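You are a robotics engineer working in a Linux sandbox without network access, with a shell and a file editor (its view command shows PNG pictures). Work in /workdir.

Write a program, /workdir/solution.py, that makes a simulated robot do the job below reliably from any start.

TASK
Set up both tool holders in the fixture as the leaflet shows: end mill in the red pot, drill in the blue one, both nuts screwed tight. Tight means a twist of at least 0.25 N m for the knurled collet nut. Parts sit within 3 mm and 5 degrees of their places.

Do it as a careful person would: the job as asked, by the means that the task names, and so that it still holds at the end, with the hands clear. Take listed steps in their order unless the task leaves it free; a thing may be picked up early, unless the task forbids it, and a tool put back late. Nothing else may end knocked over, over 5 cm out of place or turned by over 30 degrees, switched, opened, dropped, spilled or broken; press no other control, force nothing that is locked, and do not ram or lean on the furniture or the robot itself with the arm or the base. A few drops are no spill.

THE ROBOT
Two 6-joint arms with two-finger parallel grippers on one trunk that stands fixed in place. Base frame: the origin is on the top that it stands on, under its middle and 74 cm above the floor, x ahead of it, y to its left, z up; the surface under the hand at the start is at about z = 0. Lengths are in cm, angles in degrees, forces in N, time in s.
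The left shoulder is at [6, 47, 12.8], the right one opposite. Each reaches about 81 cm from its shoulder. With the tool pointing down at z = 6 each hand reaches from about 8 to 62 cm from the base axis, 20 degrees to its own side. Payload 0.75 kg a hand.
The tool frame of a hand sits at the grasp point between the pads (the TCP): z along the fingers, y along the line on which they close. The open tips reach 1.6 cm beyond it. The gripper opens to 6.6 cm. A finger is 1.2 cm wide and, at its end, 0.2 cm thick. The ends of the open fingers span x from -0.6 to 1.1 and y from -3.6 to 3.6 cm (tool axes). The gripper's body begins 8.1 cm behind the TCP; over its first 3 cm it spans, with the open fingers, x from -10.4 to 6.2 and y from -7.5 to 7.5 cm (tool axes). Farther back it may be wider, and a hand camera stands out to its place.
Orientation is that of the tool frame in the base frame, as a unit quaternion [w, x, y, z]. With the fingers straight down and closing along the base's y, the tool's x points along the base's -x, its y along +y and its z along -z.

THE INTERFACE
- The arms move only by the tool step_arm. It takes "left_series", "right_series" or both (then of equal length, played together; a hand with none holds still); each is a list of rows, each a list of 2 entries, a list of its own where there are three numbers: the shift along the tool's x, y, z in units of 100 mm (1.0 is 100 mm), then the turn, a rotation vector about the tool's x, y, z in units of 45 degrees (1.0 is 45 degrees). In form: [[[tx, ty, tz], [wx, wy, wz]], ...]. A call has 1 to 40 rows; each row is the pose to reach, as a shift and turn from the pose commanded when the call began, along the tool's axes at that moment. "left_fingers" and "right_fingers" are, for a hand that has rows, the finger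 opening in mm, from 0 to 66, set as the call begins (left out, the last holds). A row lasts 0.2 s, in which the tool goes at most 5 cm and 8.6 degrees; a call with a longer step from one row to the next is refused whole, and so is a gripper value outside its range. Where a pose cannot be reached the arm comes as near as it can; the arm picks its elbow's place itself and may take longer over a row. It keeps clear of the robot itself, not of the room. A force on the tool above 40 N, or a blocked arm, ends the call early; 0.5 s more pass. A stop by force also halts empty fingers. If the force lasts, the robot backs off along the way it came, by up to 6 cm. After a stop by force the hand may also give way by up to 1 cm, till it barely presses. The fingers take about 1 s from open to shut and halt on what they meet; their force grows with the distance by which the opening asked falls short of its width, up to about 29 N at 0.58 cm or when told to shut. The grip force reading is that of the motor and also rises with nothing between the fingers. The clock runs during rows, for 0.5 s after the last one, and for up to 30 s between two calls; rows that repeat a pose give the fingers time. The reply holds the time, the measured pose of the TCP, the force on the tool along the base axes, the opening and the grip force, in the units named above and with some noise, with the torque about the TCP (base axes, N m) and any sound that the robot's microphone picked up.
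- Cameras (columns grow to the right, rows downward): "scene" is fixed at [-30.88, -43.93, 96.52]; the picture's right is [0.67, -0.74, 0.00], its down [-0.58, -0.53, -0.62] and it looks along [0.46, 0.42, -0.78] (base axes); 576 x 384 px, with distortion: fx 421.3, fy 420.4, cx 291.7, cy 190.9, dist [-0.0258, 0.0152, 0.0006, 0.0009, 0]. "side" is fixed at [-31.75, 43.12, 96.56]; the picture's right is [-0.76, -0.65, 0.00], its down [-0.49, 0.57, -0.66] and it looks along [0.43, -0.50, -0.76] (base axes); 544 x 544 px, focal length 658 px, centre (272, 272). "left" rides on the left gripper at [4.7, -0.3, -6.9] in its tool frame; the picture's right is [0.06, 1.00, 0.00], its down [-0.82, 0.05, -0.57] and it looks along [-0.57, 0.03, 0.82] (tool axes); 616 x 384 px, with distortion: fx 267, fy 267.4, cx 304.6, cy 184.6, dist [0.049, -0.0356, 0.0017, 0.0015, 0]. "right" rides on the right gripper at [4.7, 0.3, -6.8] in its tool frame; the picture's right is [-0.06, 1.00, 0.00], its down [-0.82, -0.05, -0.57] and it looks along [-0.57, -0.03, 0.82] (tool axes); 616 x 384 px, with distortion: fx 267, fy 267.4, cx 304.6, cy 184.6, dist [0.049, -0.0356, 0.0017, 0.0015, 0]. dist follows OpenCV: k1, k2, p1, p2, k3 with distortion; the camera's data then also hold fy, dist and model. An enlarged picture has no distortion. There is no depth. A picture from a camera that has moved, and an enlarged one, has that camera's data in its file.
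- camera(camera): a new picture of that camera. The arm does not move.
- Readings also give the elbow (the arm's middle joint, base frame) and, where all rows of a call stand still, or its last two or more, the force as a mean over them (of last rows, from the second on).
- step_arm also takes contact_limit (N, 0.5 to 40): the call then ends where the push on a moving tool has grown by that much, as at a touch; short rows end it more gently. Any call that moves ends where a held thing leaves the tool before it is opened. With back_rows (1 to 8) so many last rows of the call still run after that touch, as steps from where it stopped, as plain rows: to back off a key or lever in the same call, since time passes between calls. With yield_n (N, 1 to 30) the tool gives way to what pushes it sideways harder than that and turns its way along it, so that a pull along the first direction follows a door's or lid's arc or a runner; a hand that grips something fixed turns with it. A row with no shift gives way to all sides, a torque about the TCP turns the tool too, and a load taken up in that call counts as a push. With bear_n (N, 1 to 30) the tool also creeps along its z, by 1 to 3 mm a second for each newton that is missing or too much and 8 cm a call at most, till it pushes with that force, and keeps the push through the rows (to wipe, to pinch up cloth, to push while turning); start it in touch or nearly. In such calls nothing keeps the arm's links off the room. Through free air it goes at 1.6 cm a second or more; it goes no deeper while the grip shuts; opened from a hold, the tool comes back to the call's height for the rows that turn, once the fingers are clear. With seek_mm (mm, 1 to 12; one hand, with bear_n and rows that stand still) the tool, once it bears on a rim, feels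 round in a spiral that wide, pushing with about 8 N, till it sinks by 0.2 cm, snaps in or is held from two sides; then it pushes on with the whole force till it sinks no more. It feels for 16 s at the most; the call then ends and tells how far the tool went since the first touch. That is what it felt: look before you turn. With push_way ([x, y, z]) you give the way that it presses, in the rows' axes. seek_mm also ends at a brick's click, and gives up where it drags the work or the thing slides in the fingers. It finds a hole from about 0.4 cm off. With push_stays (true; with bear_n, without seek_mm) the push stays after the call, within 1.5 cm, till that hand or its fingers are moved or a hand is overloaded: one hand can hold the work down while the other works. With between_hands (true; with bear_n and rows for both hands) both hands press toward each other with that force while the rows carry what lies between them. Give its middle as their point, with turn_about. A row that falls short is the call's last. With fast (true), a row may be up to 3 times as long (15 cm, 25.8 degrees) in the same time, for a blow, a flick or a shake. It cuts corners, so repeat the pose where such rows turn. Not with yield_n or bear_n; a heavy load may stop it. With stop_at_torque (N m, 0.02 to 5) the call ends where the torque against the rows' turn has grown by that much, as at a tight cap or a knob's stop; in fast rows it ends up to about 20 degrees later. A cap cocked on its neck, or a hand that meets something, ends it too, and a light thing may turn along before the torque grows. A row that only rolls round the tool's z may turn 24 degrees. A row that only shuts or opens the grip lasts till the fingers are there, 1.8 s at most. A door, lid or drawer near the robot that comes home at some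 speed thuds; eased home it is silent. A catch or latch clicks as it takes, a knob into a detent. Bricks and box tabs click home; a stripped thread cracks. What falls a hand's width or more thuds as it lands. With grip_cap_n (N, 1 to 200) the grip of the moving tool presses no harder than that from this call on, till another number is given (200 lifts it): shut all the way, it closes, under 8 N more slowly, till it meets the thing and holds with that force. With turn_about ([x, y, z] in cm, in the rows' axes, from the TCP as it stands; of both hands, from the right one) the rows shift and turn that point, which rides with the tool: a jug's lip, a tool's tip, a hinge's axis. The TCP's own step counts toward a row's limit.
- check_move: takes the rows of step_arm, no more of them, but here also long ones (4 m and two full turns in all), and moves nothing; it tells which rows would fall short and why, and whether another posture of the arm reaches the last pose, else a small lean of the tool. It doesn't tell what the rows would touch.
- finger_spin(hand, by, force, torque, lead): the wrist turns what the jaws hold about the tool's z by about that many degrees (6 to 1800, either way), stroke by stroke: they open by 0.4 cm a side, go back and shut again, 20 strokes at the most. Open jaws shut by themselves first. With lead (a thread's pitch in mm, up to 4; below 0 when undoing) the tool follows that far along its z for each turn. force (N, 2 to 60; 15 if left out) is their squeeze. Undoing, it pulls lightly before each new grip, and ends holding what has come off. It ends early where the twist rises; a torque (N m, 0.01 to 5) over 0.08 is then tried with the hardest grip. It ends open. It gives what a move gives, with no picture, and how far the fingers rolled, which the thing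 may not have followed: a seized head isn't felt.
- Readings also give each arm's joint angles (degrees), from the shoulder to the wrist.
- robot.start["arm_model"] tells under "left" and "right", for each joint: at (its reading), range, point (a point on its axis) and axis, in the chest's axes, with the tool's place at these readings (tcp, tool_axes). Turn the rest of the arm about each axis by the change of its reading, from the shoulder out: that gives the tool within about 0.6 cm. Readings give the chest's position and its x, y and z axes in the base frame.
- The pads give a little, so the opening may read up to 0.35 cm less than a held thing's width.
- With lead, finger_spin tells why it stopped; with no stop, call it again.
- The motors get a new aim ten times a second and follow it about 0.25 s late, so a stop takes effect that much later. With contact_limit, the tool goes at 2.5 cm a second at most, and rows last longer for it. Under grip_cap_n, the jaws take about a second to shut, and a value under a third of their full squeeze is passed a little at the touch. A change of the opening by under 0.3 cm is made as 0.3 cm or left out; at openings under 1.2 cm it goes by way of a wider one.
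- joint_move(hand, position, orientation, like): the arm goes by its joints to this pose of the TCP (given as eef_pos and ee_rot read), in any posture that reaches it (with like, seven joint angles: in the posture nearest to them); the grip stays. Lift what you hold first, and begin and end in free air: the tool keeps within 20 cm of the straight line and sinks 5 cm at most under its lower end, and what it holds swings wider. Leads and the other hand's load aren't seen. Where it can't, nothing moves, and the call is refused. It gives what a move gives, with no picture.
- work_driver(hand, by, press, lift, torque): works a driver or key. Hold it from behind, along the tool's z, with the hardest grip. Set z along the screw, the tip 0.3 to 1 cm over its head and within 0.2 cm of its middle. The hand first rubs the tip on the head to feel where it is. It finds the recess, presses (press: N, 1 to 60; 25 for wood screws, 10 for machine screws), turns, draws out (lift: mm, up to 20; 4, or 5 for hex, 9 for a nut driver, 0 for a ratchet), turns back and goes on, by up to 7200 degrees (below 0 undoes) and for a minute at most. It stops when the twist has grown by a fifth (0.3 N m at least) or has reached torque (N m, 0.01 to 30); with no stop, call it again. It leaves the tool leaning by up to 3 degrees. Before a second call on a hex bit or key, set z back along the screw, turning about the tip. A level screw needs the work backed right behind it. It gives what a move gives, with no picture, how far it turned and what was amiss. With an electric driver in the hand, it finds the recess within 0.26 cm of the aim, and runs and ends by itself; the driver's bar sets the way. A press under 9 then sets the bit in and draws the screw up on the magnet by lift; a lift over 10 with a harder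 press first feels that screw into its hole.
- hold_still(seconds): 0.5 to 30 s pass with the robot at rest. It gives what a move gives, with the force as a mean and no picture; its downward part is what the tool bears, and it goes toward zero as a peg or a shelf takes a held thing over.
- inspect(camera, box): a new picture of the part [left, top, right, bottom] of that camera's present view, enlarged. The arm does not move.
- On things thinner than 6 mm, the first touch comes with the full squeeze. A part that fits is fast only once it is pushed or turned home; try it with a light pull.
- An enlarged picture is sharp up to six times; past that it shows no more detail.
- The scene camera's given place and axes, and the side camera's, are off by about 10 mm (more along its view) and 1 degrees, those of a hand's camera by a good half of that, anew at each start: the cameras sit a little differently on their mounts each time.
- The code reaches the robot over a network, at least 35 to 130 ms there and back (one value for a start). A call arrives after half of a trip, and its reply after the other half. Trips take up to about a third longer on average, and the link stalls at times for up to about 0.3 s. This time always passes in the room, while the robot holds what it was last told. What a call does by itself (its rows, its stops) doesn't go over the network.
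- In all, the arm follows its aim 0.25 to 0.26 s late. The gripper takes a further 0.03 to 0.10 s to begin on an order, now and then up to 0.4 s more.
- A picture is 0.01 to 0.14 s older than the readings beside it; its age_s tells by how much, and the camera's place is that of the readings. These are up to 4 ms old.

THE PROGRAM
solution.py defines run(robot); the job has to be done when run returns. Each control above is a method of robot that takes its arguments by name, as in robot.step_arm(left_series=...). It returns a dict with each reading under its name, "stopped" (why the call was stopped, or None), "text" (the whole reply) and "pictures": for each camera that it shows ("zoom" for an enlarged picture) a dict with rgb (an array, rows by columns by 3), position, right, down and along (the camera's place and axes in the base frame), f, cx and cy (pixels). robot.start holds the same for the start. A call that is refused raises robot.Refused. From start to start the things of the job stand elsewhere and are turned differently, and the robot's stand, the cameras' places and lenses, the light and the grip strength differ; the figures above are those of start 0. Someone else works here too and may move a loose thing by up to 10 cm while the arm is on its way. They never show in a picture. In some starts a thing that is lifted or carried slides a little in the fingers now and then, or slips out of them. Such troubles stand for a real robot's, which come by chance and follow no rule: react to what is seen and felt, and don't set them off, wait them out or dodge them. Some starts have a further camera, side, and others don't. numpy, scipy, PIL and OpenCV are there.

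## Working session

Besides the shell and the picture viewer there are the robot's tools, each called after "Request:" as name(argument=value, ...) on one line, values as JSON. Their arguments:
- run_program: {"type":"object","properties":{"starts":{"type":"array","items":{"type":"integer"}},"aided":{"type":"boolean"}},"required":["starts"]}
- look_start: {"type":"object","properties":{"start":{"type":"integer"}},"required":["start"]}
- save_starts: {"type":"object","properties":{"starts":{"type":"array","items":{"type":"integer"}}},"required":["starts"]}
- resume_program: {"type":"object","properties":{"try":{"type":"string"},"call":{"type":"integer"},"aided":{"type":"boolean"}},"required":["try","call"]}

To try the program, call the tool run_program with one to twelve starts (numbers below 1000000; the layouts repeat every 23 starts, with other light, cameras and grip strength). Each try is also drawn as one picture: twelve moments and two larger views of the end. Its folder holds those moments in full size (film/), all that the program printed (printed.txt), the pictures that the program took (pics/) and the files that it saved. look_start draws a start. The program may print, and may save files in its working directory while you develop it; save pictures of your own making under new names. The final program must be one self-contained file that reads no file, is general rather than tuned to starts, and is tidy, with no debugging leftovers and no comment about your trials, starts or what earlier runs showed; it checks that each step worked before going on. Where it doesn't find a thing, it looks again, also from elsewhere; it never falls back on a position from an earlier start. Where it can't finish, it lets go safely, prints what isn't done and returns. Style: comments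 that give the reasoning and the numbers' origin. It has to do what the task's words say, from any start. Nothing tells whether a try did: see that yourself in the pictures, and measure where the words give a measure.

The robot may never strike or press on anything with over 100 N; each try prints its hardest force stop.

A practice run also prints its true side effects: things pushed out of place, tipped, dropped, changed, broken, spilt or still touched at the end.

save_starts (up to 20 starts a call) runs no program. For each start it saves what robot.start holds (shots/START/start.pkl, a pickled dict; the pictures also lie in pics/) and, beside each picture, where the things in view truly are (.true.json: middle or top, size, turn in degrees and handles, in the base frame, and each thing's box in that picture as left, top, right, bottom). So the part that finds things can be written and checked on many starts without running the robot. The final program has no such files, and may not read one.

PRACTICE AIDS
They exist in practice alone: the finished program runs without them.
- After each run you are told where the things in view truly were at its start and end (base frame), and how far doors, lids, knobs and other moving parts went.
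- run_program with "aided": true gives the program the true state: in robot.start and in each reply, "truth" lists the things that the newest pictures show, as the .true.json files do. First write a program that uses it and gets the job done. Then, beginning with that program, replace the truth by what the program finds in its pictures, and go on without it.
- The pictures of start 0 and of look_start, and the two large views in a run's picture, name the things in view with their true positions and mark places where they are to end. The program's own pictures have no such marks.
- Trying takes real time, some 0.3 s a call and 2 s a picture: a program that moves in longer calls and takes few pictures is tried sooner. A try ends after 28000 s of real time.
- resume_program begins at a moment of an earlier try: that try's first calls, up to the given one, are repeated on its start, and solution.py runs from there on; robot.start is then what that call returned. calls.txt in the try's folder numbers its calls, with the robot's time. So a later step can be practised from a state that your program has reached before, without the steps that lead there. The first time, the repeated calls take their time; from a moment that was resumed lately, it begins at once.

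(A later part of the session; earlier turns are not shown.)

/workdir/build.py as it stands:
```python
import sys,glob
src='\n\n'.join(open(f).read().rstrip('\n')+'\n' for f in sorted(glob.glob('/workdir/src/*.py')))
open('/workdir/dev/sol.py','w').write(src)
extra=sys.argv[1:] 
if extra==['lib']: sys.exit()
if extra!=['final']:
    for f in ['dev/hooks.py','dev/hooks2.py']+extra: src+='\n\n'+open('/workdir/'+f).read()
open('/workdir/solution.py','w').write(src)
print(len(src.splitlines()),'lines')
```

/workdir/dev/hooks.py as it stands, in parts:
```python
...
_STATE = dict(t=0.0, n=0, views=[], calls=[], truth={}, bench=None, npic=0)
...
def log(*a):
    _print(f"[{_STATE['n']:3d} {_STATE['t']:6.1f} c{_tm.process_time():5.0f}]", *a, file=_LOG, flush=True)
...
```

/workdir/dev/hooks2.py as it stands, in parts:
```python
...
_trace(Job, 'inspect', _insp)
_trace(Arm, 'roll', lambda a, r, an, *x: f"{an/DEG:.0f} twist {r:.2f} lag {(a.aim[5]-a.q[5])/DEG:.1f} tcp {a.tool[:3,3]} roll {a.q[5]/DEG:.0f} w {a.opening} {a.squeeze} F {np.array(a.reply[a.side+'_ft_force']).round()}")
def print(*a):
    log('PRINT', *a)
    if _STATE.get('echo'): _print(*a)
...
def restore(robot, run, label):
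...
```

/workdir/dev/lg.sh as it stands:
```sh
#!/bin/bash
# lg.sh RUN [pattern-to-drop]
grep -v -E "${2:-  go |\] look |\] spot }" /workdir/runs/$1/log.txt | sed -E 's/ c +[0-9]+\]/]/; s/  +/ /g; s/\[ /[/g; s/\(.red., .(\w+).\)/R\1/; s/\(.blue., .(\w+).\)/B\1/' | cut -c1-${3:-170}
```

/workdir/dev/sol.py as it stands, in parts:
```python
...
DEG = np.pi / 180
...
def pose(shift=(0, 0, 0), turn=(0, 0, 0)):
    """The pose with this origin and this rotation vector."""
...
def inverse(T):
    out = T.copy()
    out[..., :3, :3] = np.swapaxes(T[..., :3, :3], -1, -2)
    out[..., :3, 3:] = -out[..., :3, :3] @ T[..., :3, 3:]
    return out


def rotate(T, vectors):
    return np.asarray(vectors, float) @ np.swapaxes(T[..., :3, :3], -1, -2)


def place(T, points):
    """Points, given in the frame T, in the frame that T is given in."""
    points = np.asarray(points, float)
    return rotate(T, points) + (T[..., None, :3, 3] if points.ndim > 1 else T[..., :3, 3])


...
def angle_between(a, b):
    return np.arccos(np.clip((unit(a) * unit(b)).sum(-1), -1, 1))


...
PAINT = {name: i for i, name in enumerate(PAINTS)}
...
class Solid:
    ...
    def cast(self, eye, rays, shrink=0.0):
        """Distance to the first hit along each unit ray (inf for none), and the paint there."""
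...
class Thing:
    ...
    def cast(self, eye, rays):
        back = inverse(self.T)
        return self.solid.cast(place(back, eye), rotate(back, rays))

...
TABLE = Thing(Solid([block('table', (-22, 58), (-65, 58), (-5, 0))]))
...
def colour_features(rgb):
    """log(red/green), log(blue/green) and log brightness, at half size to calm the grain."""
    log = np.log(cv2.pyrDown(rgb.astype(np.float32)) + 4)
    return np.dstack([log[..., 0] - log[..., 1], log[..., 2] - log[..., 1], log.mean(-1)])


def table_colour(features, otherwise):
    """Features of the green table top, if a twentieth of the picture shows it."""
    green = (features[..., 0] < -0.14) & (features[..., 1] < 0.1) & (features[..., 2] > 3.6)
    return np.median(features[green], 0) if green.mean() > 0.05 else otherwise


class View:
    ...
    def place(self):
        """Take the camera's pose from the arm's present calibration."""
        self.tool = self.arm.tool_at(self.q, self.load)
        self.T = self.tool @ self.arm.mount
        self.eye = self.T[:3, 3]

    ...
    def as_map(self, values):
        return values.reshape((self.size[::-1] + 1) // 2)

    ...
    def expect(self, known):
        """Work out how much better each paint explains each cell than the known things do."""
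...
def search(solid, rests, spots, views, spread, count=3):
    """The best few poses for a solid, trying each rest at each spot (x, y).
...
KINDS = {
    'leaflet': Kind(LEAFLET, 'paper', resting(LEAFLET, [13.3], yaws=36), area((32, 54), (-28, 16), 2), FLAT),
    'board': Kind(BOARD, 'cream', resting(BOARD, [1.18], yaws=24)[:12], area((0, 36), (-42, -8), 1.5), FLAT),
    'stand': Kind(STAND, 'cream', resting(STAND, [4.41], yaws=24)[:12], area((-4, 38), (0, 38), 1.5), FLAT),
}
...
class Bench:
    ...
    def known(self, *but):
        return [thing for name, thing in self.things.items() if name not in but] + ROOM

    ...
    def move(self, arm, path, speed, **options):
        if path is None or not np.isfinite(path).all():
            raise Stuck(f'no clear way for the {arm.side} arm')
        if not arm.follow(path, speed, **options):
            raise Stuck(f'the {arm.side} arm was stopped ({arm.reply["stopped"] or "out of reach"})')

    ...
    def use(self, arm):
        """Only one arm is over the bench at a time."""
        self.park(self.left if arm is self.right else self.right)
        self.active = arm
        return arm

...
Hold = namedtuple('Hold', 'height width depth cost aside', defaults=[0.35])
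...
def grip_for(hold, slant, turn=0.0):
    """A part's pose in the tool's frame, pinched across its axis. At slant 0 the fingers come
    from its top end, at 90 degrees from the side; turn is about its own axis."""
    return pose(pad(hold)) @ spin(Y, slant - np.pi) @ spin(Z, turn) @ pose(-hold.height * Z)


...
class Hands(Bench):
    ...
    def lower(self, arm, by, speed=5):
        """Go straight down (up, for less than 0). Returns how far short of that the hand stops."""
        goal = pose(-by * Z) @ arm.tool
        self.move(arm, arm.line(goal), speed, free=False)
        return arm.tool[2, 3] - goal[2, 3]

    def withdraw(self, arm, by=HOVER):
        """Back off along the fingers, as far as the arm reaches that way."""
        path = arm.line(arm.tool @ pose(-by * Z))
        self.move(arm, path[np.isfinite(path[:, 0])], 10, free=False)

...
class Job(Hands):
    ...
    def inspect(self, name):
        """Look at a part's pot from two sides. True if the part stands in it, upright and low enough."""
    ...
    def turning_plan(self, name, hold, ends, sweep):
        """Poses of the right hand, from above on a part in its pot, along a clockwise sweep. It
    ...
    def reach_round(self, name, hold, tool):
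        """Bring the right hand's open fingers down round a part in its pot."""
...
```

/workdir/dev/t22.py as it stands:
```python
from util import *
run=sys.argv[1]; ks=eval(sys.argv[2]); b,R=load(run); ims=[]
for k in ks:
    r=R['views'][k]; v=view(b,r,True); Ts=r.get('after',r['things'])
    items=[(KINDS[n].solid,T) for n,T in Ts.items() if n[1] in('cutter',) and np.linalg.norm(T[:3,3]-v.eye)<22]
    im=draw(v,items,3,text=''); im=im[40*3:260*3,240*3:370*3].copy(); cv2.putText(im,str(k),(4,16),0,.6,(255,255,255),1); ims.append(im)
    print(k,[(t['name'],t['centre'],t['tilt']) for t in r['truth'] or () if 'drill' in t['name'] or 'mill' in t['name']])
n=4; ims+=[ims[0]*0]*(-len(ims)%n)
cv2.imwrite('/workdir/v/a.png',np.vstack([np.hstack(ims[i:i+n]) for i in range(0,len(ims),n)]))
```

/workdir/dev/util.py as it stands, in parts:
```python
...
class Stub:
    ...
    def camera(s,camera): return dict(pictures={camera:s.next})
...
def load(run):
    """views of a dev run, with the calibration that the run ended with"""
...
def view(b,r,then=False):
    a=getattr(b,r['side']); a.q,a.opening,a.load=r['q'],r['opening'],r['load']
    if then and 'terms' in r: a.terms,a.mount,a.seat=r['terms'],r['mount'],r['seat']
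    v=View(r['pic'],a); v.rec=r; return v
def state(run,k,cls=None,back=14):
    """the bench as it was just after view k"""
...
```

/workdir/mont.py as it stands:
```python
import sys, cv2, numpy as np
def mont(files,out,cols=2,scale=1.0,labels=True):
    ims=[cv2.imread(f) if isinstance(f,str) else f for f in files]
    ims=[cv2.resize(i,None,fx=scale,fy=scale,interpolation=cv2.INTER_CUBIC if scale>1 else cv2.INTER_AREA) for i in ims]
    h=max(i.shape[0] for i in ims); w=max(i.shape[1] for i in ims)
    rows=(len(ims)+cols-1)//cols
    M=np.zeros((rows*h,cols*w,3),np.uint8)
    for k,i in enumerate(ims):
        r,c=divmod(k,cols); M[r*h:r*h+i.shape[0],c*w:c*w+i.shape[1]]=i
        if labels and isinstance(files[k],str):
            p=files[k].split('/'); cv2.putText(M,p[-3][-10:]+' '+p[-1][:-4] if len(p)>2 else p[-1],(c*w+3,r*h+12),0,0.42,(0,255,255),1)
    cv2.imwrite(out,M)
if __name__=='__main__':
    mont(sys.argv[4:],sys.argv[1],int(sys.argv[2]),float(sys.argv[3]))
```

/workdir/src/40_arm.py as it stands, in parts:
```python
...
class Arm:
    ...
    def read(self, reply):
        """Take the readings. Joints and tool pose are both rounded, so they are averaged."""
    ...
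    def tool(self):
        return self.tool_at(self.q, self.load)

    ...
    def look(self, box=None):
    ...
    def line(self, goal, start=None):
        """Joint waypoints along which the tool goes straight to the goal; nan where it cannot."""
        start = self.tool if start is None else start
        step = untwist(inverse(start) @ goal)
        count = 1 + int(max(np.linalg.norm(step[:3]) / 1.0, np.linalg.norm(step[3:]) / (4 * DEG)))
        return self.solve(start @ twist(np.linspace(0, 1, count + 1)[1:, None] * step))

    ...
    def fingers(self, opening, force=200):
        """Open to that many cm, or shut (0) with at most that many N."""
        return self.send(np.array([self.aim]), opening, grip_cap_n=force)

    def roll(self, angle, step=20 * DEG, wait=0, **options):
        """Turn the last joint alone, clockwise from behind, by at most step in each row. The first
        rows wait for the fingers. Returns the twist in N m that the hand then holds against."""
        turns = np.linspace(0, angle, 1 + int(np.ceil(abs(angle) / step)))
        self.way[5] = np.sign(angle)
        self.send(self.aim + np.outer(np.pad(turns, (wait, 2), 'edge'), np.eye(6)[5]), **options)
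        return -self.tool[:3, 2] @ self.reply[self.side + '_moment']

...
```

View /workdir/runs/023_start13/film.png

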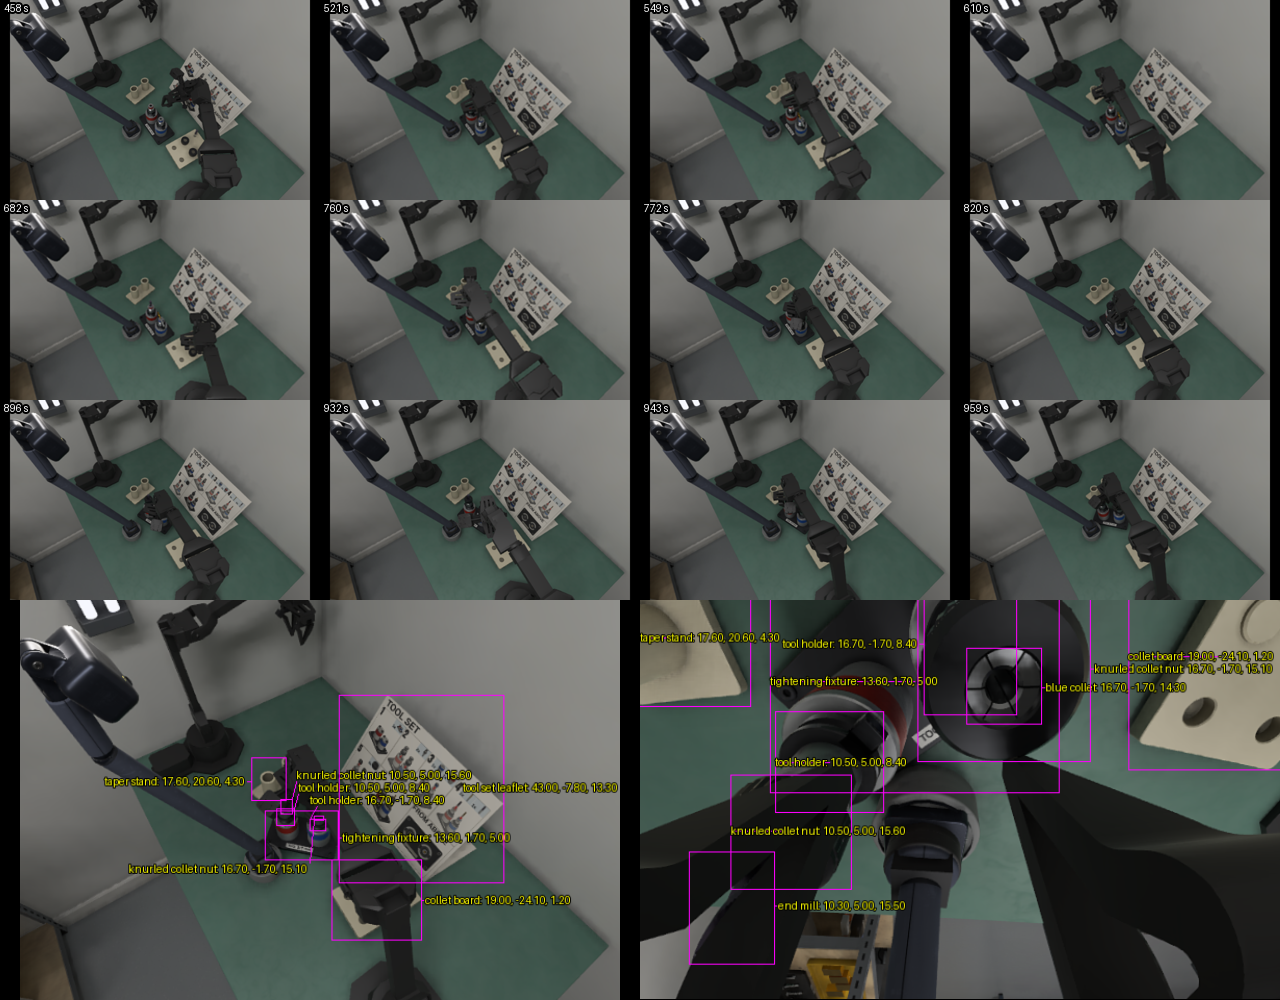

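```bash
cd /workdir; dev/lg.sh 023_start13 '  go |\] spot |\] look |show failed' 290 | sed -n '146,200p' | sed "s/('holder', [^)]*), //g"; cd dev; sed -i 's/im\[40\*3:260\*3,240\*3:370\*3\]/im[70*3:330*3,240*3:370*3]/; s/^n=4/n=6/' t22.py; python3 - <<'E'
import pickle
R=pickle.load(open('/workdir/runs/023_start13/rec.pkl','rb'))
print([(k,r['n']) for k,r in enumerate(R['views']) if r['n']<270])
E
python3 t22.py 023_start13 "[4,6,9,10,13,14,15,16,17,18,19,20]"; python3 -c "
import cv2; a=cv2.imread('/workdir/v/a.png'); cv2.imwrite('/workdir/v/a.png',cv2.resize(a,None,fx=.6,fy=.6,interpolation=cv2.INTER_AREA))"
```

```text
[394 819.4] roll 300 twist 0.08 lag 0.1 tcp [13.21 -8.69 15.69] roll 156 w 4.08 8.7 F [0. 3. -1.]
[395 819.4] TRUTH [('fixture', [13.0, -4.1, 5.0], 0, -90.0), ('nut', [13.0, 0.4, 15.7], 0, -71.0), ('nut', [13.0, -8.6, 15.4], 0, 169.0)]
[398 828.3] fingers (0, 10) -> 4.08 8.6 z 15.51
[399 832.7] roll 300 twist 0.07 lag 0.3 tcp [13.15 -8.51 15.4 ] roll 156 w 4.08 8.2 F [-1. -8. -0.]
[402 841.8] fingers (0, 10) -> 4.08 8.4 z 15.44
[403 846.2] roll 300 twist 0.04 lag 0.2 tcp [13.17 -8.59 15.41] roll 156 w 4.08 8.6 F [1. 10. 1.]
[406 854.8] fingers (0, 10) -> 4.08 8.4 z 15.27
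[407 859.2] roll 300 twist 0.13 lag 0.8 tcp [13.04 -8.24 15.28] roll 155 w 4.0 9.2 F [-0. -1. 0.]
[410 867.6] fingers (0, 10) -> 4.16 8.4 z 15.17
[411 872.2] !! step_arm stopped in row 19 (right hand): the held thing left the tool; the commanded pose is now the measured one []
[411 872.2] roll 300 twist 0.02 lag 0.0 tcp [12.66 -7.89 15.71] roll 156 w 2.7 6.7 F [0. 4. 1.]
[414 883.5] fingers (0, 10) -> 0.0 0.1 z 14.64
[415 887.9] roll 300 twist 0.01 lag 0.2 tcp [13.21 -8.93 14.48] roll 156 w 0.0 0.1 F [-0. -5. 0.]
[418 896.1] TRUTH [('fixture', [15.7, 0.1, 5.0], 0, -70.0), ('nut', [14.2, 4.3, 15.7], 0, -51.0), ('nut', [17.2, -4.1, 15.0], 0, 47.0)]
[419 898.0] !! step_arm None ['right hand out of reach, approached as far as the arm can: row 6 (row 6: joint 6 at its end (1 is at the shoulder); short by 0.1 cm and 8.0 degrees)']
[420 899.4] fingers (0,) -> 0.0 23.2 z 14.93
[421 900.8] roll 2 twist 0.02 lag 0.7 tcp [13.13 -8.59 15. ] roll -174 w 0.0 23.4 F [0. -0. -4.]
[422 902.2] roll 2 twist -0.01 lag 0.6 tcp [13.11 -8.56 15.05] roll -171 w 0.0 23.7 F [1. -1. -5.]
[423 903.7] roll 2 twist 0.03 lag 0.5 tcp [13.12 -8.54 15.08] roll -169 w 0.0 23.2 F [1. 4. -1.]
[424 905.1] roll 2 twist 0.02 lag 0.3 tcp [13.1 -8.53 15.13] roll -167 w 0.0 23.3 F [2. 3. -2.]
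[425 906.5] roll 2 twist -0.01 lag 0.5 tcp [13.07 -8.53 15.16] roll -165 w 0.0 23.8 F [2. 8. -0.]
[426 907.9] roll 2 twist 0.02 lag 0.6 tcp [13.07 -8.52 15.18] roll -163 w 0.0 23.7 F [1. 5. -0.]
[427 909.4] roll 2 twist 0.02 lag 0.5 tcp [13.07 -8.5 15.18] roll -161 w 0.0 23.5 F [2. 4. -1.]
[428 910.8] roll 2 twist 0.05 lag 0.6 tcp [13.04 -8.56 15.22] roll -159 w 0.0 23.8 F [-0. -3. -6.]
[429 912.1] roll 2 twist -0.02 lag 0.5 tcp [13.05 -8.53 15.25] roll -157 w 0.0 23.3 F [2. 6. 0.]
[430 913.6] roll 2 twist 0.04 lag 0.6 tcp [13.05 -8.45 15.26] roll -155 w 0.0 23.5 F [2. 9. 0.]
[431 915.0] roll 2 twist 0.06 lag 0.8 tcp [13.04 -8.46 15.28] roll -154 w 0.0 23.3 F [-1. 2. -1.]
[432 916.4] roll 2 twist 0.10 lag 0.7 tcp [13.05 -8.47 15.3 ] roll -152 w 0.0 22.6 F [1. 7. 0.]
[433 917.8] roll 2 twist -0.01 lag 0.3 tcp [13.04 -8.5 15.31] roll -149 w 0.0 23.4 F [2. 2. -3.]
[434 919.2] roll 2 twist 0.02 lag 0.4 tcp [13.03 -8.5 15.32] roll -147 w 0.0 23.6 F [1. 6. 0.]
[435 919.2] TRUTH [('fixture', [15.7, 0.1, 5.0], 0, -70.0), ('nut', [14.2, 4.3, 15.7], 0, -51.0), ('nut', [17.2, -4.1, 15.0], 0, 47.0)]
[436 921.3] fingers (5.4,) -> 5.4 0.0 z 15.32
[442 931.2] inspect Bnut False [-0.1 0.42 16.42] tilt 3.1 yaw -2 (0.35, 349, 0.12) ag -0.00 TRUE foot 13.8 off 6.0 tilt 0 yaw -63 fix [15.7, 0.1] -70.0
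[443 931.2] TRUTH [('fixture', [15.7, 0.1, 5.0], 0, -70.0), ('nut', [14.2, 4.3, 15.7], 0, -51.0), ('nut', [17.2, -4.1, 15.0], 0, 47.0)]
[443 931.2] SWEEP 300
[448 942.4] settle 0.07 miss [0. -0.01 -0.16] n 2
[449 942.4] TRUTH [('fixture', [15.7, 0.1, 5.0], 0, -70.0), ('nut', [14.2, 4.3, 15.7], 0, -51.0), ('nut', [17.2, -4.1, 15.0], 0, 47.0)]
[450 945.3] fingers (0, 16) -> 0.0 19.8 z 16.12
[451 949.8] roll 300 twist 0.05 lag 0.4 tcp [13.25 0.53 16.11] roll 143 w 0.0 19.8 F [-2. -6. -1.]
[452 949.8] TRUTH [('fixture', [15.7, 0.1, 5.0], 0, -70.0), ('nut', [14.2, 4.3, 15.7], 0, -51.0), ('nut', [17.2, -4.1, 15.0], 0, 47.0)]
[453 955.2] !! step_arm stopped in row 19 (right hand): the arm was blocked (hand on something outside); the commanded pose is now the measured one []
[454 958.7] !! step_arm stopped in row 15 (right hand): the arm was blocked (hand on something outside); the commanded pose is now the measured one []
[454 958.7] Traceback (most recent call last):
 File "solution.py", line 2059, in run
 try: f(_Spy(robot))
 ~^^^^^^^^^^^^^
 File "solution.py", line 2187, in run
 strokes(b,('blue','nut'),10); strokes(b,('red','nut'),16)
 ~~~~~~~^^^^^^^^^^^^^^^^^^^^
 File "solution.py", line 2166, in strokes
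 b.move(a,a.line(pose(-.13*(k+1)*Z)@tools[0]),3,free=False)
 ~~~~~~^^^^^^^^^^^^^^^^^^^^^^^^^^^^^^^^^^^^^^^^^^^^^^^^^^^^
 File "solution.py", line 1264, in move
 raise Stuck(f'the {arm.side} arm was stopped ({arm.reply["stopped"] or "out of reach"})')
<run_path>.Stuck: the right arm was stopped (stopped in row 15 (right hand): the arm was blocked (hand on something outside); the commanded pose is now the measured one)
[(0, 0), (1, 0), (2, 207), (3, 209), (4, 213), (5, 215), (6, 217), (7, 230), (8, 231), (9, 233), (10, 240), (11, 241), (12, 243), (13, 245), (14, 249), (15, 251), (16, 253), (17, 260), (18, 262), (19, 264), (20, 269)]
4 [('end mill', [26.1, -21.2, 4.9], 0), ('twist drill', [25.4, -28.1, 7.8], 0)]
6 [('end mill', [26.1, -21.2, 4.9], 0), ('twist drill', [12.9, -8.5, 20.5], 1)]
9 [('end mill', [26.1, -21.2, 4.9], 0), ('twist drill', [13.0, -8.4, 20.2], 3)]
10 [('end mill', [26.1, -21.2, 4.9], 0), ('twist drill', [13.1, -7.2, 22.2], 34)]
13 [('end mill', [26.1, -21.2, 4.9], 0), ('twist drill', [13.1, -7.9, 20.5], 34)]
14 [('end mill', [26.1, -21.2, 4.9], 0), ('twist drill', [12.9, -7.7, 22.1], 34)]
15 [('end mill', [26.1, -21.2, 4.9], 0), ('twist drill', [13.0, -8.1, 21.7], 33)]
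16 [('end mill', [26.1, -21.2, 4.9], 0), ('twist drill', [13.0, -8.1, 20.8], 33)]
17 [('end mill', [26.1, -21.2, 4.9], 0), ('twist drill', [12.7, -8.9, 16.3], 90)]
18 [('end mill', [26.1, -21.2, 4.9], 0), ('twist drill', [12.7, -8.9, 16.3], 90)]
19 [('end mill', [26.1, -21.2, 4.9], 0), ('twist drill', [12.7, -8.9, 16.3], 90)]
20 [('end mill', [26.1, -21.1, 7.7], 0), ('twist drill', [12.7, -8.9, 16.3], 90)]
```

View /workdir/v/a.png

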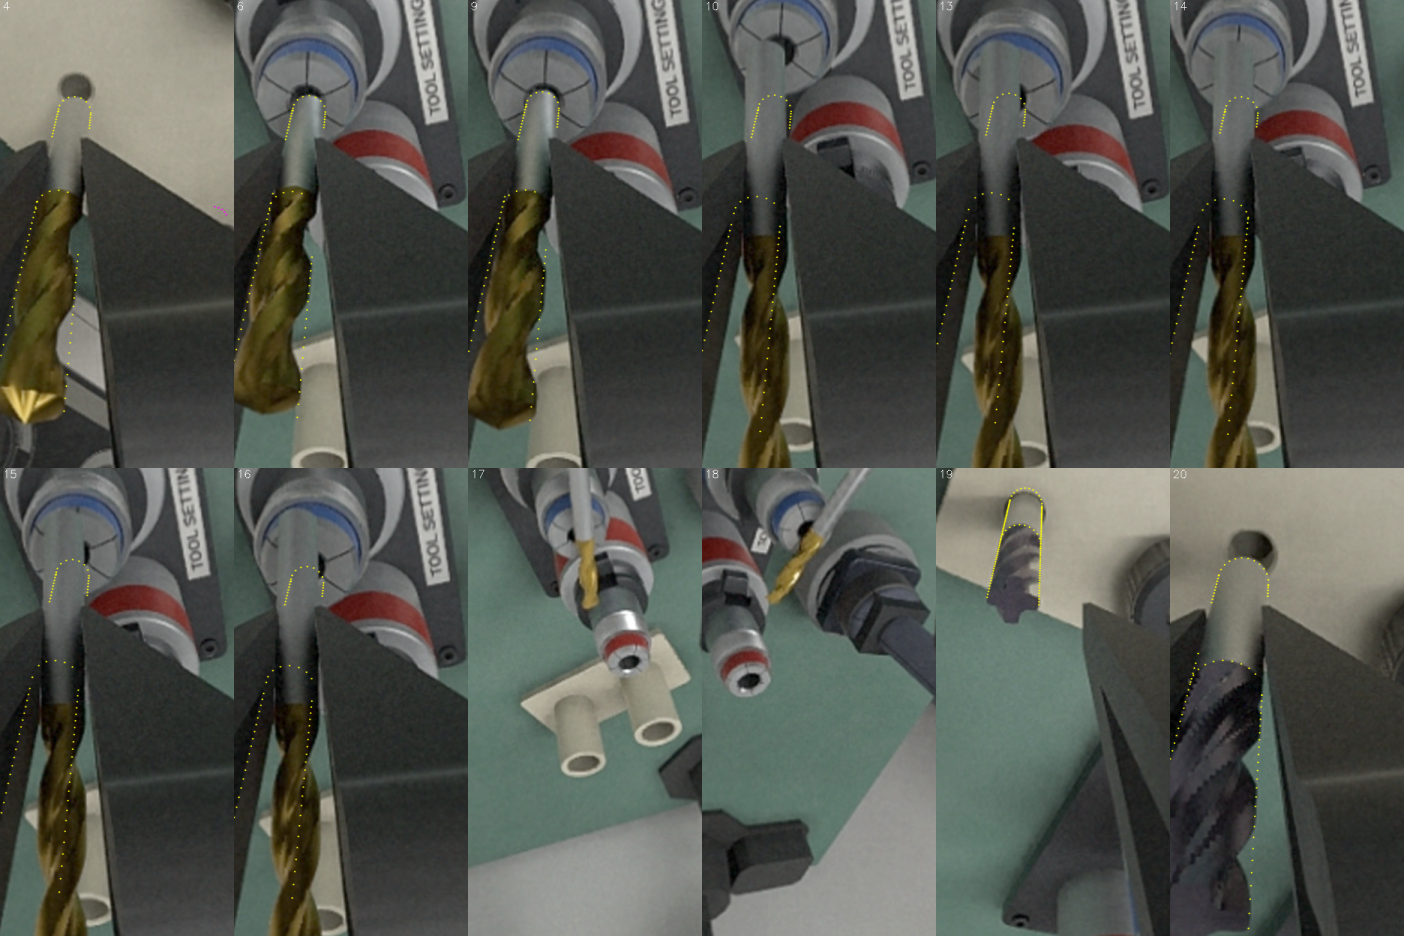

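```bash
cd /workdir
sed -i "s/_trace(Arm, 'roll', lambda a, r, an, \*x:/_trace(Arm, 'roll', lambda a, r, an, *x, **k:/" dev/hooks2.py
cat > dev/x_nut.py <<'E'
def tr(b,y=None):
    b.right.robot.camera(camera='scene'); t=_STATE['last_truth']
    log('TRUTH',[(x['name'].split()[-1],x['centre'],x['tilt'],x['yaw']) for x in t if 'fixture' in x['name'] or ('nut' in x['name'] or 'holder' in x['name']) and x['centre'][1]>-4])
def probe(b,steps,by,limit):
    a=b.right
    for k in range(steps):
        tw=a.roll(by*DEG)
        if k%3==2: tr(b)
        if tw>limit: break
    tr(b)
def strokes(b,n,force):
    a=b.right; hold=Hold(1.0,4.12,1.2,0,0.0); sweep=280*DEG
    tools=b.turning_plan(n,hold,np.arange(0,360,15)*DEG,300*DEG)
    b.reach_round(n,hold,tools[0]); tr(b)
    for k in range(8):
        a.fingers(0,force); tw=a.roll(sweep); tr(b)
        a.roll(-sweep,wait=3,opening=5.2)
        b.move(a,a.line(pose(-min(.12*(k+1),.7)*Z)@tools[0]),3,free=False)
    for force in (7,12,200):
        log('FORCE',force); a.fingers(0,force); probe(b,9,2,.5); a.fingers(5.2)
    log('PRESS'); a.fingers(0); b.lower(a,1.5); probe(b,12,2,.8); b.lower(a,-1.5)
    a.fingers(5.4); b.withdraw(a); b.look(a,True); b.inspect(n); tr(b)
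@wrap_run
def run(robot):
    _STATE['limit']=2000
    b=restore(robot,'023_start13','spin'); b.look(b.right)
    strokes(b,('red','nut'),3)
E
python3 build.py dev/x_nut.py; python3 -c "import solution"
```

```text
2168 lines
```

Request:
resume_program(try="023_start13", call=375, aided=true)

```text
start 13: the program ran to its end; ended at 803 s after 23 calls; force stops 1, the hardest at 48 N; side effects: none; picture: runs/024_start13/film.png
truly, at the start (base frame, cm): tightening fixture middle [13.0, -4.1, 5.0], turned -90.0 degrees; tool holder middle [-5.0, 19.6, 2.3], turned -5.0 degrees; red collet middle [13.1, -20.1, 2.5], turned -95.0 degrees; end mill middle [26.1, -21.2, 4.9], turned -95.0 degrees; tool holder middle [19.2, 12.4, 2.1], turned 2.0 degrees; blue collet middle [10.1, -33.0, 1.7], turned -173.0 degrees; twist drill middle [25.5, -28.1, 4.9], turned -95.0 degrees; knurled collet nut middle [19.7, -20.6, 3.3], turned -95.0 degrees; knurled collet nut middle [19.1, -27.6, 3.3], turned -95.0 degrees; collet board middle [19.0, -24.1, 1.2], turned -95.0 degrees; tool set leaflet middle [43.0, -7.8, 13.3], turned -93.0 degrees; taper stand middle [17.6, 20.6, 4.3], turned -79.0 degrees
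truly, at the end (base frame, cm): tightening fixture middle [12.8, -4.0, 5.0], turned -91.0 degrees; tool holder middle [12.7, -8.4, 8.4], turned 89.0 degrees; red collet middle [12.9, 0.5, 14.3], turned -31.0 degrees; end mill middle [12.6, 5.2, 2.0], turned -103.0 degrees; tool holder middle [12.9, 0.5, 8.4], turned 89.0 degrees; blue collet middle [12.2, -8.4, 15.6], turned 137.0 degrees; twist drill middle [12.7, -16.0, 0.4], turned -86.0 degrees; knurled collet nut middle [31.3, -4.1, 1.2], turned -99.0 degrees; knurled collet nut middle [20.3, -28.2, 3.5], turned -94.0 degrees; taper stand middle [17.6, 20.6, 4.3], turned -79.0 degrees; collet board middle [19.7, -24.5, 1.2], turned -96.0 degrees; tool set leaflet middle [43.0, -7.8, 13.3], turned -93.0 degrees
 1262, in move
    raise Stuck(f'no clear way for the {arm.side} arm')
<run_path>.Stuck: no clear way for the right arm
```

```bash
cd /workdir; dev/lg.sh 024_start13 '  go |\] spot |\] look |roll -' 200
```

```text
[388 781.5] settle 0.07 miss [0.05 0.03 0.11] n 9
[389 781.5] TRUTH [('fixture', [13.0, -4.1, 5.0], 0, -90.0), ('holder', [13.0, 0.4, 8.4], 0, 90.0)]
[390 784.0] fingers (0, 3) -> 3.1 2.4 z 15.96
[391 788.0] roll 280 twist 0.06 lag 2.2 tcp [13.07 0.36 16.13] roll 121 w 3.16 2.3 F [1. 12. 1.]
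[392 788.0] TRUTH [('fixture', [13.0, -4.1, 5.0], 0, -90.0), ('holder', [13.0, 0.4, 8.4], 1, 89.0)]
[395 797.4] fingers (0, 3) -> 3.08 3.7 z 16.19
[396 799.9] !! step_arm stopped in row 9 (right hand): the held thing left the tool; the commanded pose is now the measured one []
[397 799.9] TRUTH [('fixture', [12.8, -4.0, 5.0], 0, -91.0), ('holder', [12.9, 0.6, 8.4], 1, 89.0)]
[398 803.4] !! step_arm None ['right hand out of reach, approached as far as the arm can: row 12 (row 12: joint 6 at its end (1 is at the shoulder); short by 0.1 cm and 4.0 degrees)']
[398 803.4] Traceback (most recent call last):
 File "solution.py", line 2059, in run
 try: f(_Spy(robot))
 ~^^^^^^^^^^^^^
 File "solution.py", line 2168, in run
 strokes(b,('red','nut'),3)
 ~~~~~~~^^^^^^^^^^^^^^^^^^^
 File "solution.py", line 2159, in strokes
 b.move(a,a.line(pose(-min(.12*(k+1),.7)*Z)@tools[0]),3,free=False)
 ~~~~~~^^^^^^^^^^^^^^^^^^^^^^^^^^^^^^^^^^^^^^^^^^^^^^^^^^^^^^^^^^^^
 File "solution.py", line 1262, in move
 raise Stuck(f'no clear way for the {arm.side} arm')
<run_path>.Stuck: no clear way for the right arm
```

```bash
cd /workdir
python3 build.py lib; cd dev; cat > t23.py <<'E'
from util import *
ims=[]
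for run,ks,n in (('022_start13',[4,7,28,29],None),('023_start13',[4,9,10,14,20,22],None)):
    for k in ks:
        h,R=state(run,k,Job,1); v=h.views[-1]; v.place()
        n=min([n for n in h.things if n[1]=='cutter'],key=lambda n:np.linalg.norm(h.things[n].middle-v.tool[:3,3]))
        v.expect([TABLE]+h.known(n)); e=v.evidence[PAINT[KINDS[n].mark]]; m=v.evidence[PAINT['mirror']]
        f=lambda e:cv2.resize(np.dstack([np.clip(-e,0,1)*160,np.clip(e,0,1)*255,(v.cover<50)*90]).astype(np.uint8),None,fx=2,fy=2,interpolation=0)[40:384,240:370]
        ims.append(np.vstack([(255*(v.rgb[40:384,240:370,::-1]/255)**.6).astype(np.uint8),f(e),f(m)]))
cv2.imwrite('/workdir/v/a.png',np.hstack(ims))
E
python3 t23.py
```

```text
(no output)
```

View /workdir/v/a.png

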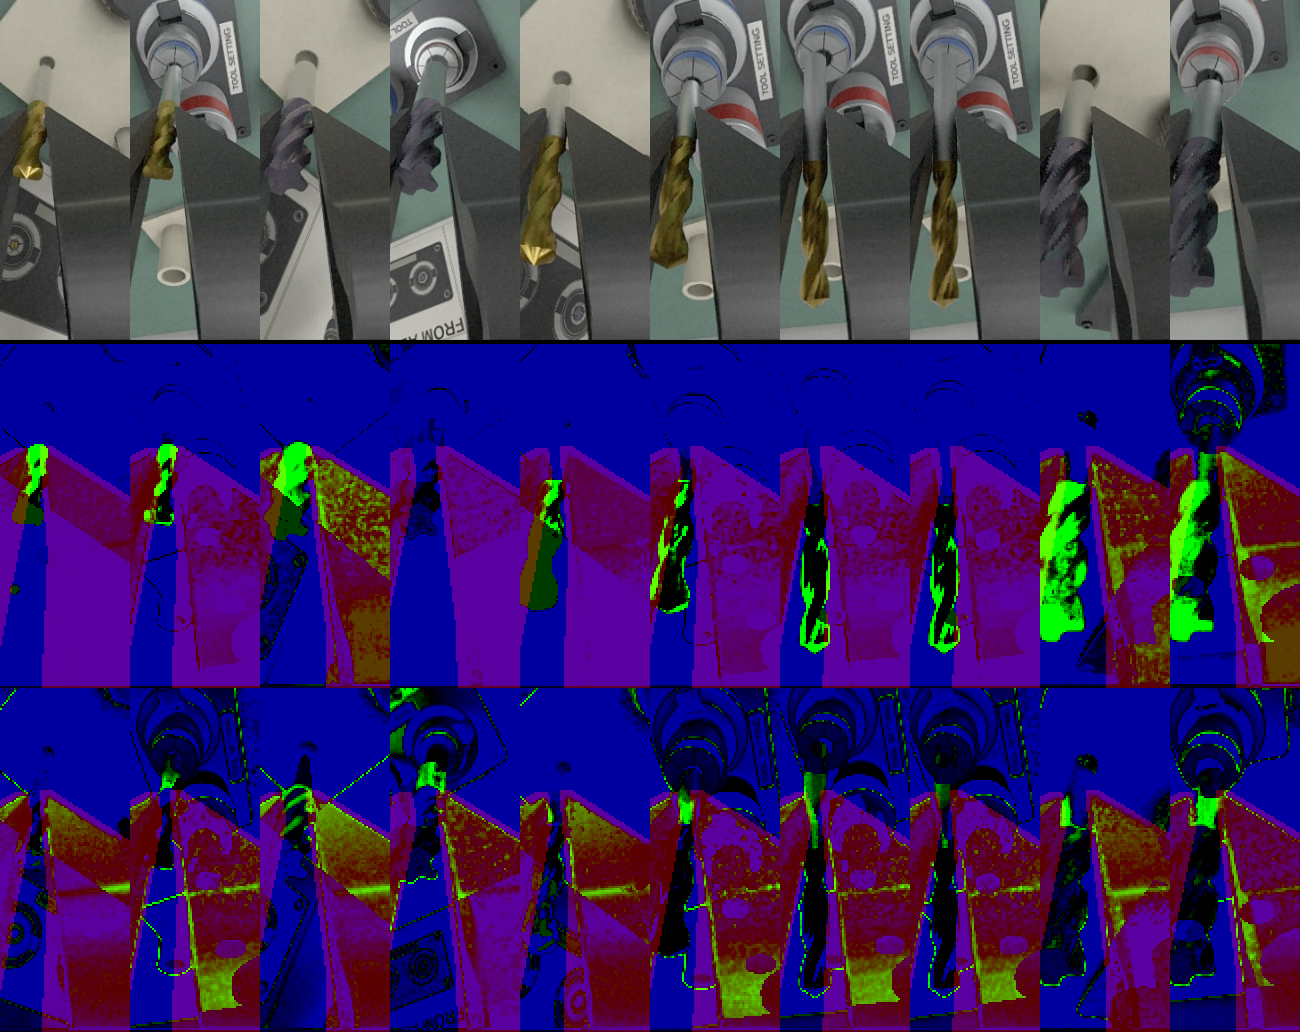

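```bash
cd /workdir/dev; cat > t24.py <<'E'
from util import *
for run,ks in (('022_start13',[4,5,28,29,30]),('023_start13',[4,6,9,20,22])):
    for k in ks:
        h,R=state(run,k,Job,1); v=h.views[-1]; v.place()
        n=min([n for n in h.things if n[1]=='cutter'],key=lambda n:np.linalg.norm(h.things[n].middle-v.tool[:3,3]))
        T=v.tool@grip_for(Hold(6.2,1,1.0,0,.25) if '022' in run else Hold(3.5,1,.8,0,.25),0); s=KINDS[n].solid
        F=colour_features(v.rgb); tc=table_colour(F,v.arm.table_colour); F=F-tc
        back=inverse(T); d,p=s.cast(place(back,v.eye),rotate(back@v.T,v.rays),shrink=.12); d=v.as_map(d); p=v.as_map(p)
        m=(d<v.cover)&(p==PAINT[KINDS[n].mark]); fm=(v.cover<50)&~(d<1e3)
        print(run[:3],k,n[0],'table',tc,'coat',np.percentile(F[m],[10,50,90],axis=0).T.round(2).tolist(),'fingers',np.percentile(F[fm],[10,50,90],axis=0).T.round(2).tolist())
E
python3 t24.py | sed -E 's/([0-9]\.[0-9]{2})[0-9]+/\1/g'
```

```text
022 4 blue table [-0.29 -0.12  4.25] coat [[0.37, 0.48, 0.55], [-1.17, -0.95, -0.55], [-1.31, -0.62, 0.21]] fingers [[-0.0, 0.25, 0.29], [-0.02, 0.04, 0.12], [-1.57, -0.88, 0.02]]
022 5 blue table [-0.28 -0.12  4.37] coat [[0.24, 0.44, 0.53], [-1.17, -0.9, -0.25], [-1.94, -1.09, -0.34]] fingers [[0.11, 0.25, 0.28], [-0.0, 0.07, 0.11], [-1.36, -0.85, 0.4]]
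022 28 red table [-0.28 -0.12  4.23] coat [[0.29, 0.35, 0.39], [0.13, 0.24, 0.3], [-1.11, -0.65, -0.24]] fingers [[0.08, 0.26, 0.3], [-0.02, 0.05, 0.11], [-1.56, -0.83, 0.03]]
022 29 blue table [-0.27 -0.12  4.3 ] coat [[0.15, 0.3, 0.35], [0.2, 0.26, 0.31], [-1.53, -0.77, -0.58]] fingers [[0.02, 0.25, 0.28], [0.0, 0.07, 0.11], [-1.31, -0.8, 0.13]]
022 30 red table [-0.27 -0.12  4.36] coat [[0.13, 0.3, 0.35], [0.17, 0.26, 0.29], [-1.49, -0.75, -0.43]] fingers [[0.0, 0.24, 0.28], [0.0, 0.07, 0.11], [-1.33, -0.81, 0.09]]
023 4 blue table [-0.29 -0.12  4.27] coat [[0.34, 0.47, 0.53], [-1.21, -1.01, -0.53], [-1.24, -0.87, -0.09]] fingers [[0.01, 0.26, 0.3], [-0.03, 0.04, 0.12], [-1.57, -0.87, 0.01]]
023 6 blue table [-0.28 -0.12  4.42] coat [[0.14, 0.45, 0.53], [-1.19, -0.98, -0.04], [-1.64, -1.14, -0.41]] fingers [[0.01, 0.25, 0.28], [-0.01, 0.07, 0.11], [-1.36, -0.83, 0.35]]
023 9 blue table [-0.28 -0.12  4.35] coat [[0.34, 0.48, 0.55], [-1.19, -0.99, -0.48], [-1.74, -1.21, -0.59]] fingers [[0.01, 0.25, 0.29], [-0.01, 0.07, 0.12], [-1.4, -0.85, 0.32]]
023 20 red table [-0.27 -0.12  4.31] coat [[0.21, 0.31, 0.37], [0.14, 0.22, 0.28], [-1.62, -0.98, -0.61]] fingers [[0.01, 0.25, 0.3], [-0.02, 0.04, 0.1], [-1.78, -1.0, 0.17]]
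023 22 red table [-0.29 -0.12  4.35] coat [[0.1, 0.3, 0.36], [0.15, 0.24, 0.3], [-2.01, -1.05, -0.78]] fingers [[0.08, 0.26, 0.29], [0.01, 0.08, 0.12], [-1.43, -0.87, 0.37]]
```

```bash
cd /workdir/dev; cat > t25.py <<'E'
# dataset of in-hand views
from util import *
import re
out=[]
for run in sorted(os.listdir('/workdir/runs')):
    if not ('013'<=run[:3]<='023') or not os.path.exists(f'/workdir/runs/{run}/rec.pkl'): continue
    L=open(f'/workdir/runs/{run}/log.txt').read().split('\n'); k=None; hold=None; ms=[]
    for l in L:
        m=re.search(r'\] look (\d+) ',l)
        if m: k=int(m[1])
        m=re.search(r"choose \('(\w+)', '(\w+)'\) \w+ (\w+) \(([^)]*)\)",l)
        if m: name=(m[1],m[2]); hold=eval(m[4]); first=True
        if '] measure ' in l and hold: ms.append((k,name,hold,first)); first=False
    if not ms: continue
    b,R=load(run)
    for k,name,hold,first in ms:
        r=R['views'][k]
        if 'after' not in r or not r['truth']: continue
        v=view(b,r,True); T=r['after'][name]; mid=place(T,KINDS[name].solid.middle)
        w={'holder':'holder','collet':'collet','cutter':{'red':'mill','blue':'drill'}[name[0]],'nut':'nut'}[name[1]]
        c=[t for t in r['truth'] if w in t['name'] and 'board' not in t['name'] and (w=='nut' or 'nut' not in t['name'])]
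        if not c: continue
        t=min(c,key=lambda t:np.linalg.norm(t['centre']-mid)); tilt=angle_between(T[:3,2],Z)/DEG
        out.append(dict(run=run,k=k,name=name,hold=hold,first=first,grip=inverse(v.tool)@T,err=mid-t['centre'],tilt=tilt,ttilt=t['tilt']))
pickle.dump(out,open('inhand.pkl','wb'))
from collections import Counter
print(Counter((d['name'][1],abs(min(d['tilt'],180-d['tilt'])-min(d['ttilt'],180-d['ttilt']))<2.5 and np.linalg.norm(d['err'])<.8) for d in out))
for d in out:
    if d['name'][1]!='cutter' and not(abs(min(d['tilt'],180-d['tilt'])-min(d['ttilt'],180-d['ttilt']))<2.5 and np.linalg.norm(d['err'])<.8): print(d['run'],d['k'],d['name'],d['hold'],d['err'],round(d['tilt']),d['ttilt'])
E
python3 t25.py
```

```text
Counter({('holder', np.True_): 76, ('cutter', np.False_): 62, ('nut', np.True_): 44, ('collet', np.True_): 32, ('cutter', np.True_): 28, ('collet', np.False_): 24, ('holder', np.False_): 21, ('nut', np.False_): 2})
014_start11 11 ('red', 'holder') (8.2, 4.6, 1.0) [-0.57 -0.06 -0.47] 5 0
014_start11 12 ('red', 'holder') (8.2, 4.6, 1.0) [-1.2   0.11 -0.38] 3 5
014_start11 13 ('red', 'holder') (8.2, 4.6, 1.0) [-0.86  0.1   0.01] 4 7
014_start11 14 ('red', 'holder') (8.2, 4.6, 1.0) [-0.79  0.17  0.08] 2 4
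014_start11 15 ('red', 'holder') (8.2, 4.6, 1.0) [-0.8   0.12  0.02] 2 2
014_start14 12 ('blue', 'holder') (8.2, 4.6, 1.0) [-0.66  0.07 -0.35] 5 0
014_start14 13 ('blue', 'holder') (8.2, 4.6, 1.0) [-0.07  0.2  -0.35] 1 4
014_start14 14 ('blue', 'holder') (8.2, 4.6, 1.0) [-0.03  0.23 -0.39] 0 5
014_start3 19 ('red', 'holder') (8.2, 4.6, 1.0) [ 0.79 -0.48 -0.11] 90 90
014_start3 20 ('red', 'holder') (8.2, 4.6, 1.0) [ 0.72 -0.45 -0.03] 91 91
014_start3 24 ('red', 'holder') (8.2, 4.6, 1.0) [ 0.83 -0.51 -0.14] 90 90
014_start3 25 ('red', 'holder') (8.2, 4.6, 1.0) [ 0.79 -0.55 -0.05] 90 89
014_start3 30 ('red', 'holder') (8.2, 4.6, 1.0) [ 0.79 -0.54 -0.06] 90 90
014_start3 31 ('red', 'holder') (8.2, 4.6, 1.0) [ 0.91 -0.56 -0.05] 90 90
014_start3 36 ('red', 'holder') (8.2, 4.6, 1.0) [ 0.91 -0.59 -0.1 ] 90 90
014_start3 37 ('red', 'holder') (8.2, 4.6, 1.0) [ 0.93 -0.52 -0.1 ] 90 90
014_start3 41 ('red', 'holder') (8.2, 4.6, 1.0) [ 0.91 -0.54 -0.16] 90 90
014_start3 42 ('red', 'holder') (8.2, 4.6, 1.0) [ 0.9  -0.45 -0.12] 90 90
014_start6 12 ('blue', 'holder') (8.2, 4.6, 1.0) [ 0.78  0.14 -0.14] 90 90
014_start6 14 ('blue', 'holder') (8.2, 4.6, 1.0) [0.83 0.11 0.14] 0 1
014_start9 22 ('red', 'holder') (10.3, 3.2, 0.7) [ 0.08 -0.08 -2.85] 67 89
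015_start1 64 ('blue', 'collet') (2.75, 2.53, 0.5) [ 0.51  0.29 -0.  ] 5 0
015_start1 121 ('blue', 'collet') (2.75, 2.53, 0.5) [ 0.85 -0.06  0.01] 3 1
015_start1 122 ('blue', 'collet') (2.75, 2.53, 0.5) [ 0.78 -0.16  0.16] 2 2
015_start1 126 ('blue', 'collet') (2.75, 2.53, 0.5) [ 0.76 -0.03  0.07] 6 0
015_start1 132 ('blue', 'collet') (2.75, 2.53, 0.5) [ 0.87 -0.13  0.17] 1 0
015_start1 133 ('blue', 'collet') (2.75, 2.53, 0.5) [ 0.84 -0.18  0.19] 0 1
015_start1 144 ('red', 'collet') (2.75, 2.53, 0.5) [0.77 0.42 0.13] 0 0
015_start1 148 ('red', 'collet') (2.75, 2.53, 0.5) [0.71 0.46 0.09] 1 0
015_start1 149 ('red', 'collet') (2.75, 2.53, 0.5) [0.85 0.55 0.03] 0 0
015_start1 153 ('red', 'collet') (2.75, 2.53, 0.5) [0.82 0.56 0.11] 0 0
015_start1 154 ('red', 'collet') (2.75, 2.53, 0.5) [0.85 0.63 0.01] 0 0
015_start1 161 ('red', 'collet') (2.75, 2.53, 0.5) [0.8  0.61 0.06] 1 0
015_start1 162 ('red', 'collet') (2.75, 2.53, 0.5) [0.77 0.63 0.1 ] 1 0
015_start1 166 ('red', 'collet') (2.75, 2.53, 0.5) [0.89 0.81 0.13] 1 1
015_start1 167 ('red', 'collet') (2.75, 2.53, 0.5) [1.05 0.96 0.02] 1 0
015_start1 171 ('red', 'collet') (2.75, 2.53, 0.5) [1.01 0.97 0.13] 1 0
015_start1 172 ('red', 'collet') (2.75, 2.53, 0.5) [0.87 0.78 0.12] 0 1
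015_start1 180 ('red', 'collet') (2.75, 2.53, 0.5) [0.86 0.84 0.12] 0 0
015_start1 181 ('red', 'collet') (2.75, 2.53, 0.5) [1.   0.85 0.06] 0 0
015_start1 185 ('red', 'collet') (2.75, 2.53, 0.5) [0.96 0.85 0.11] 1 0
015_start1 186 ('red', 'collet') (2.75, 2.53, 0.5) [0.89 0.79 0.1 ] 0 1
015_start1 191 ('red', 'collet') (2.75, 2.53, 0.5) [0.95 0.85 0.05] 0 0
015_start1 192 ('red', 'collet') (2.75, 2.53, 0.5) [0.94 0.79 0.07] 1 1
015_start6 82 ('blue', 'collet') (2.75, 2.53, 0.5) [ 0.57 -0.04  0.03] 7 0
023_start13 43 ('blue', 'nut') (1.4, 4.12, 0.9) [ 0.27 -0.09  0.04] 1 5
023_start13 44 ('blue', 'nut') (1.4, 4.12, 0.9) [ 0.21 -0.06  0.03] 2 5
```

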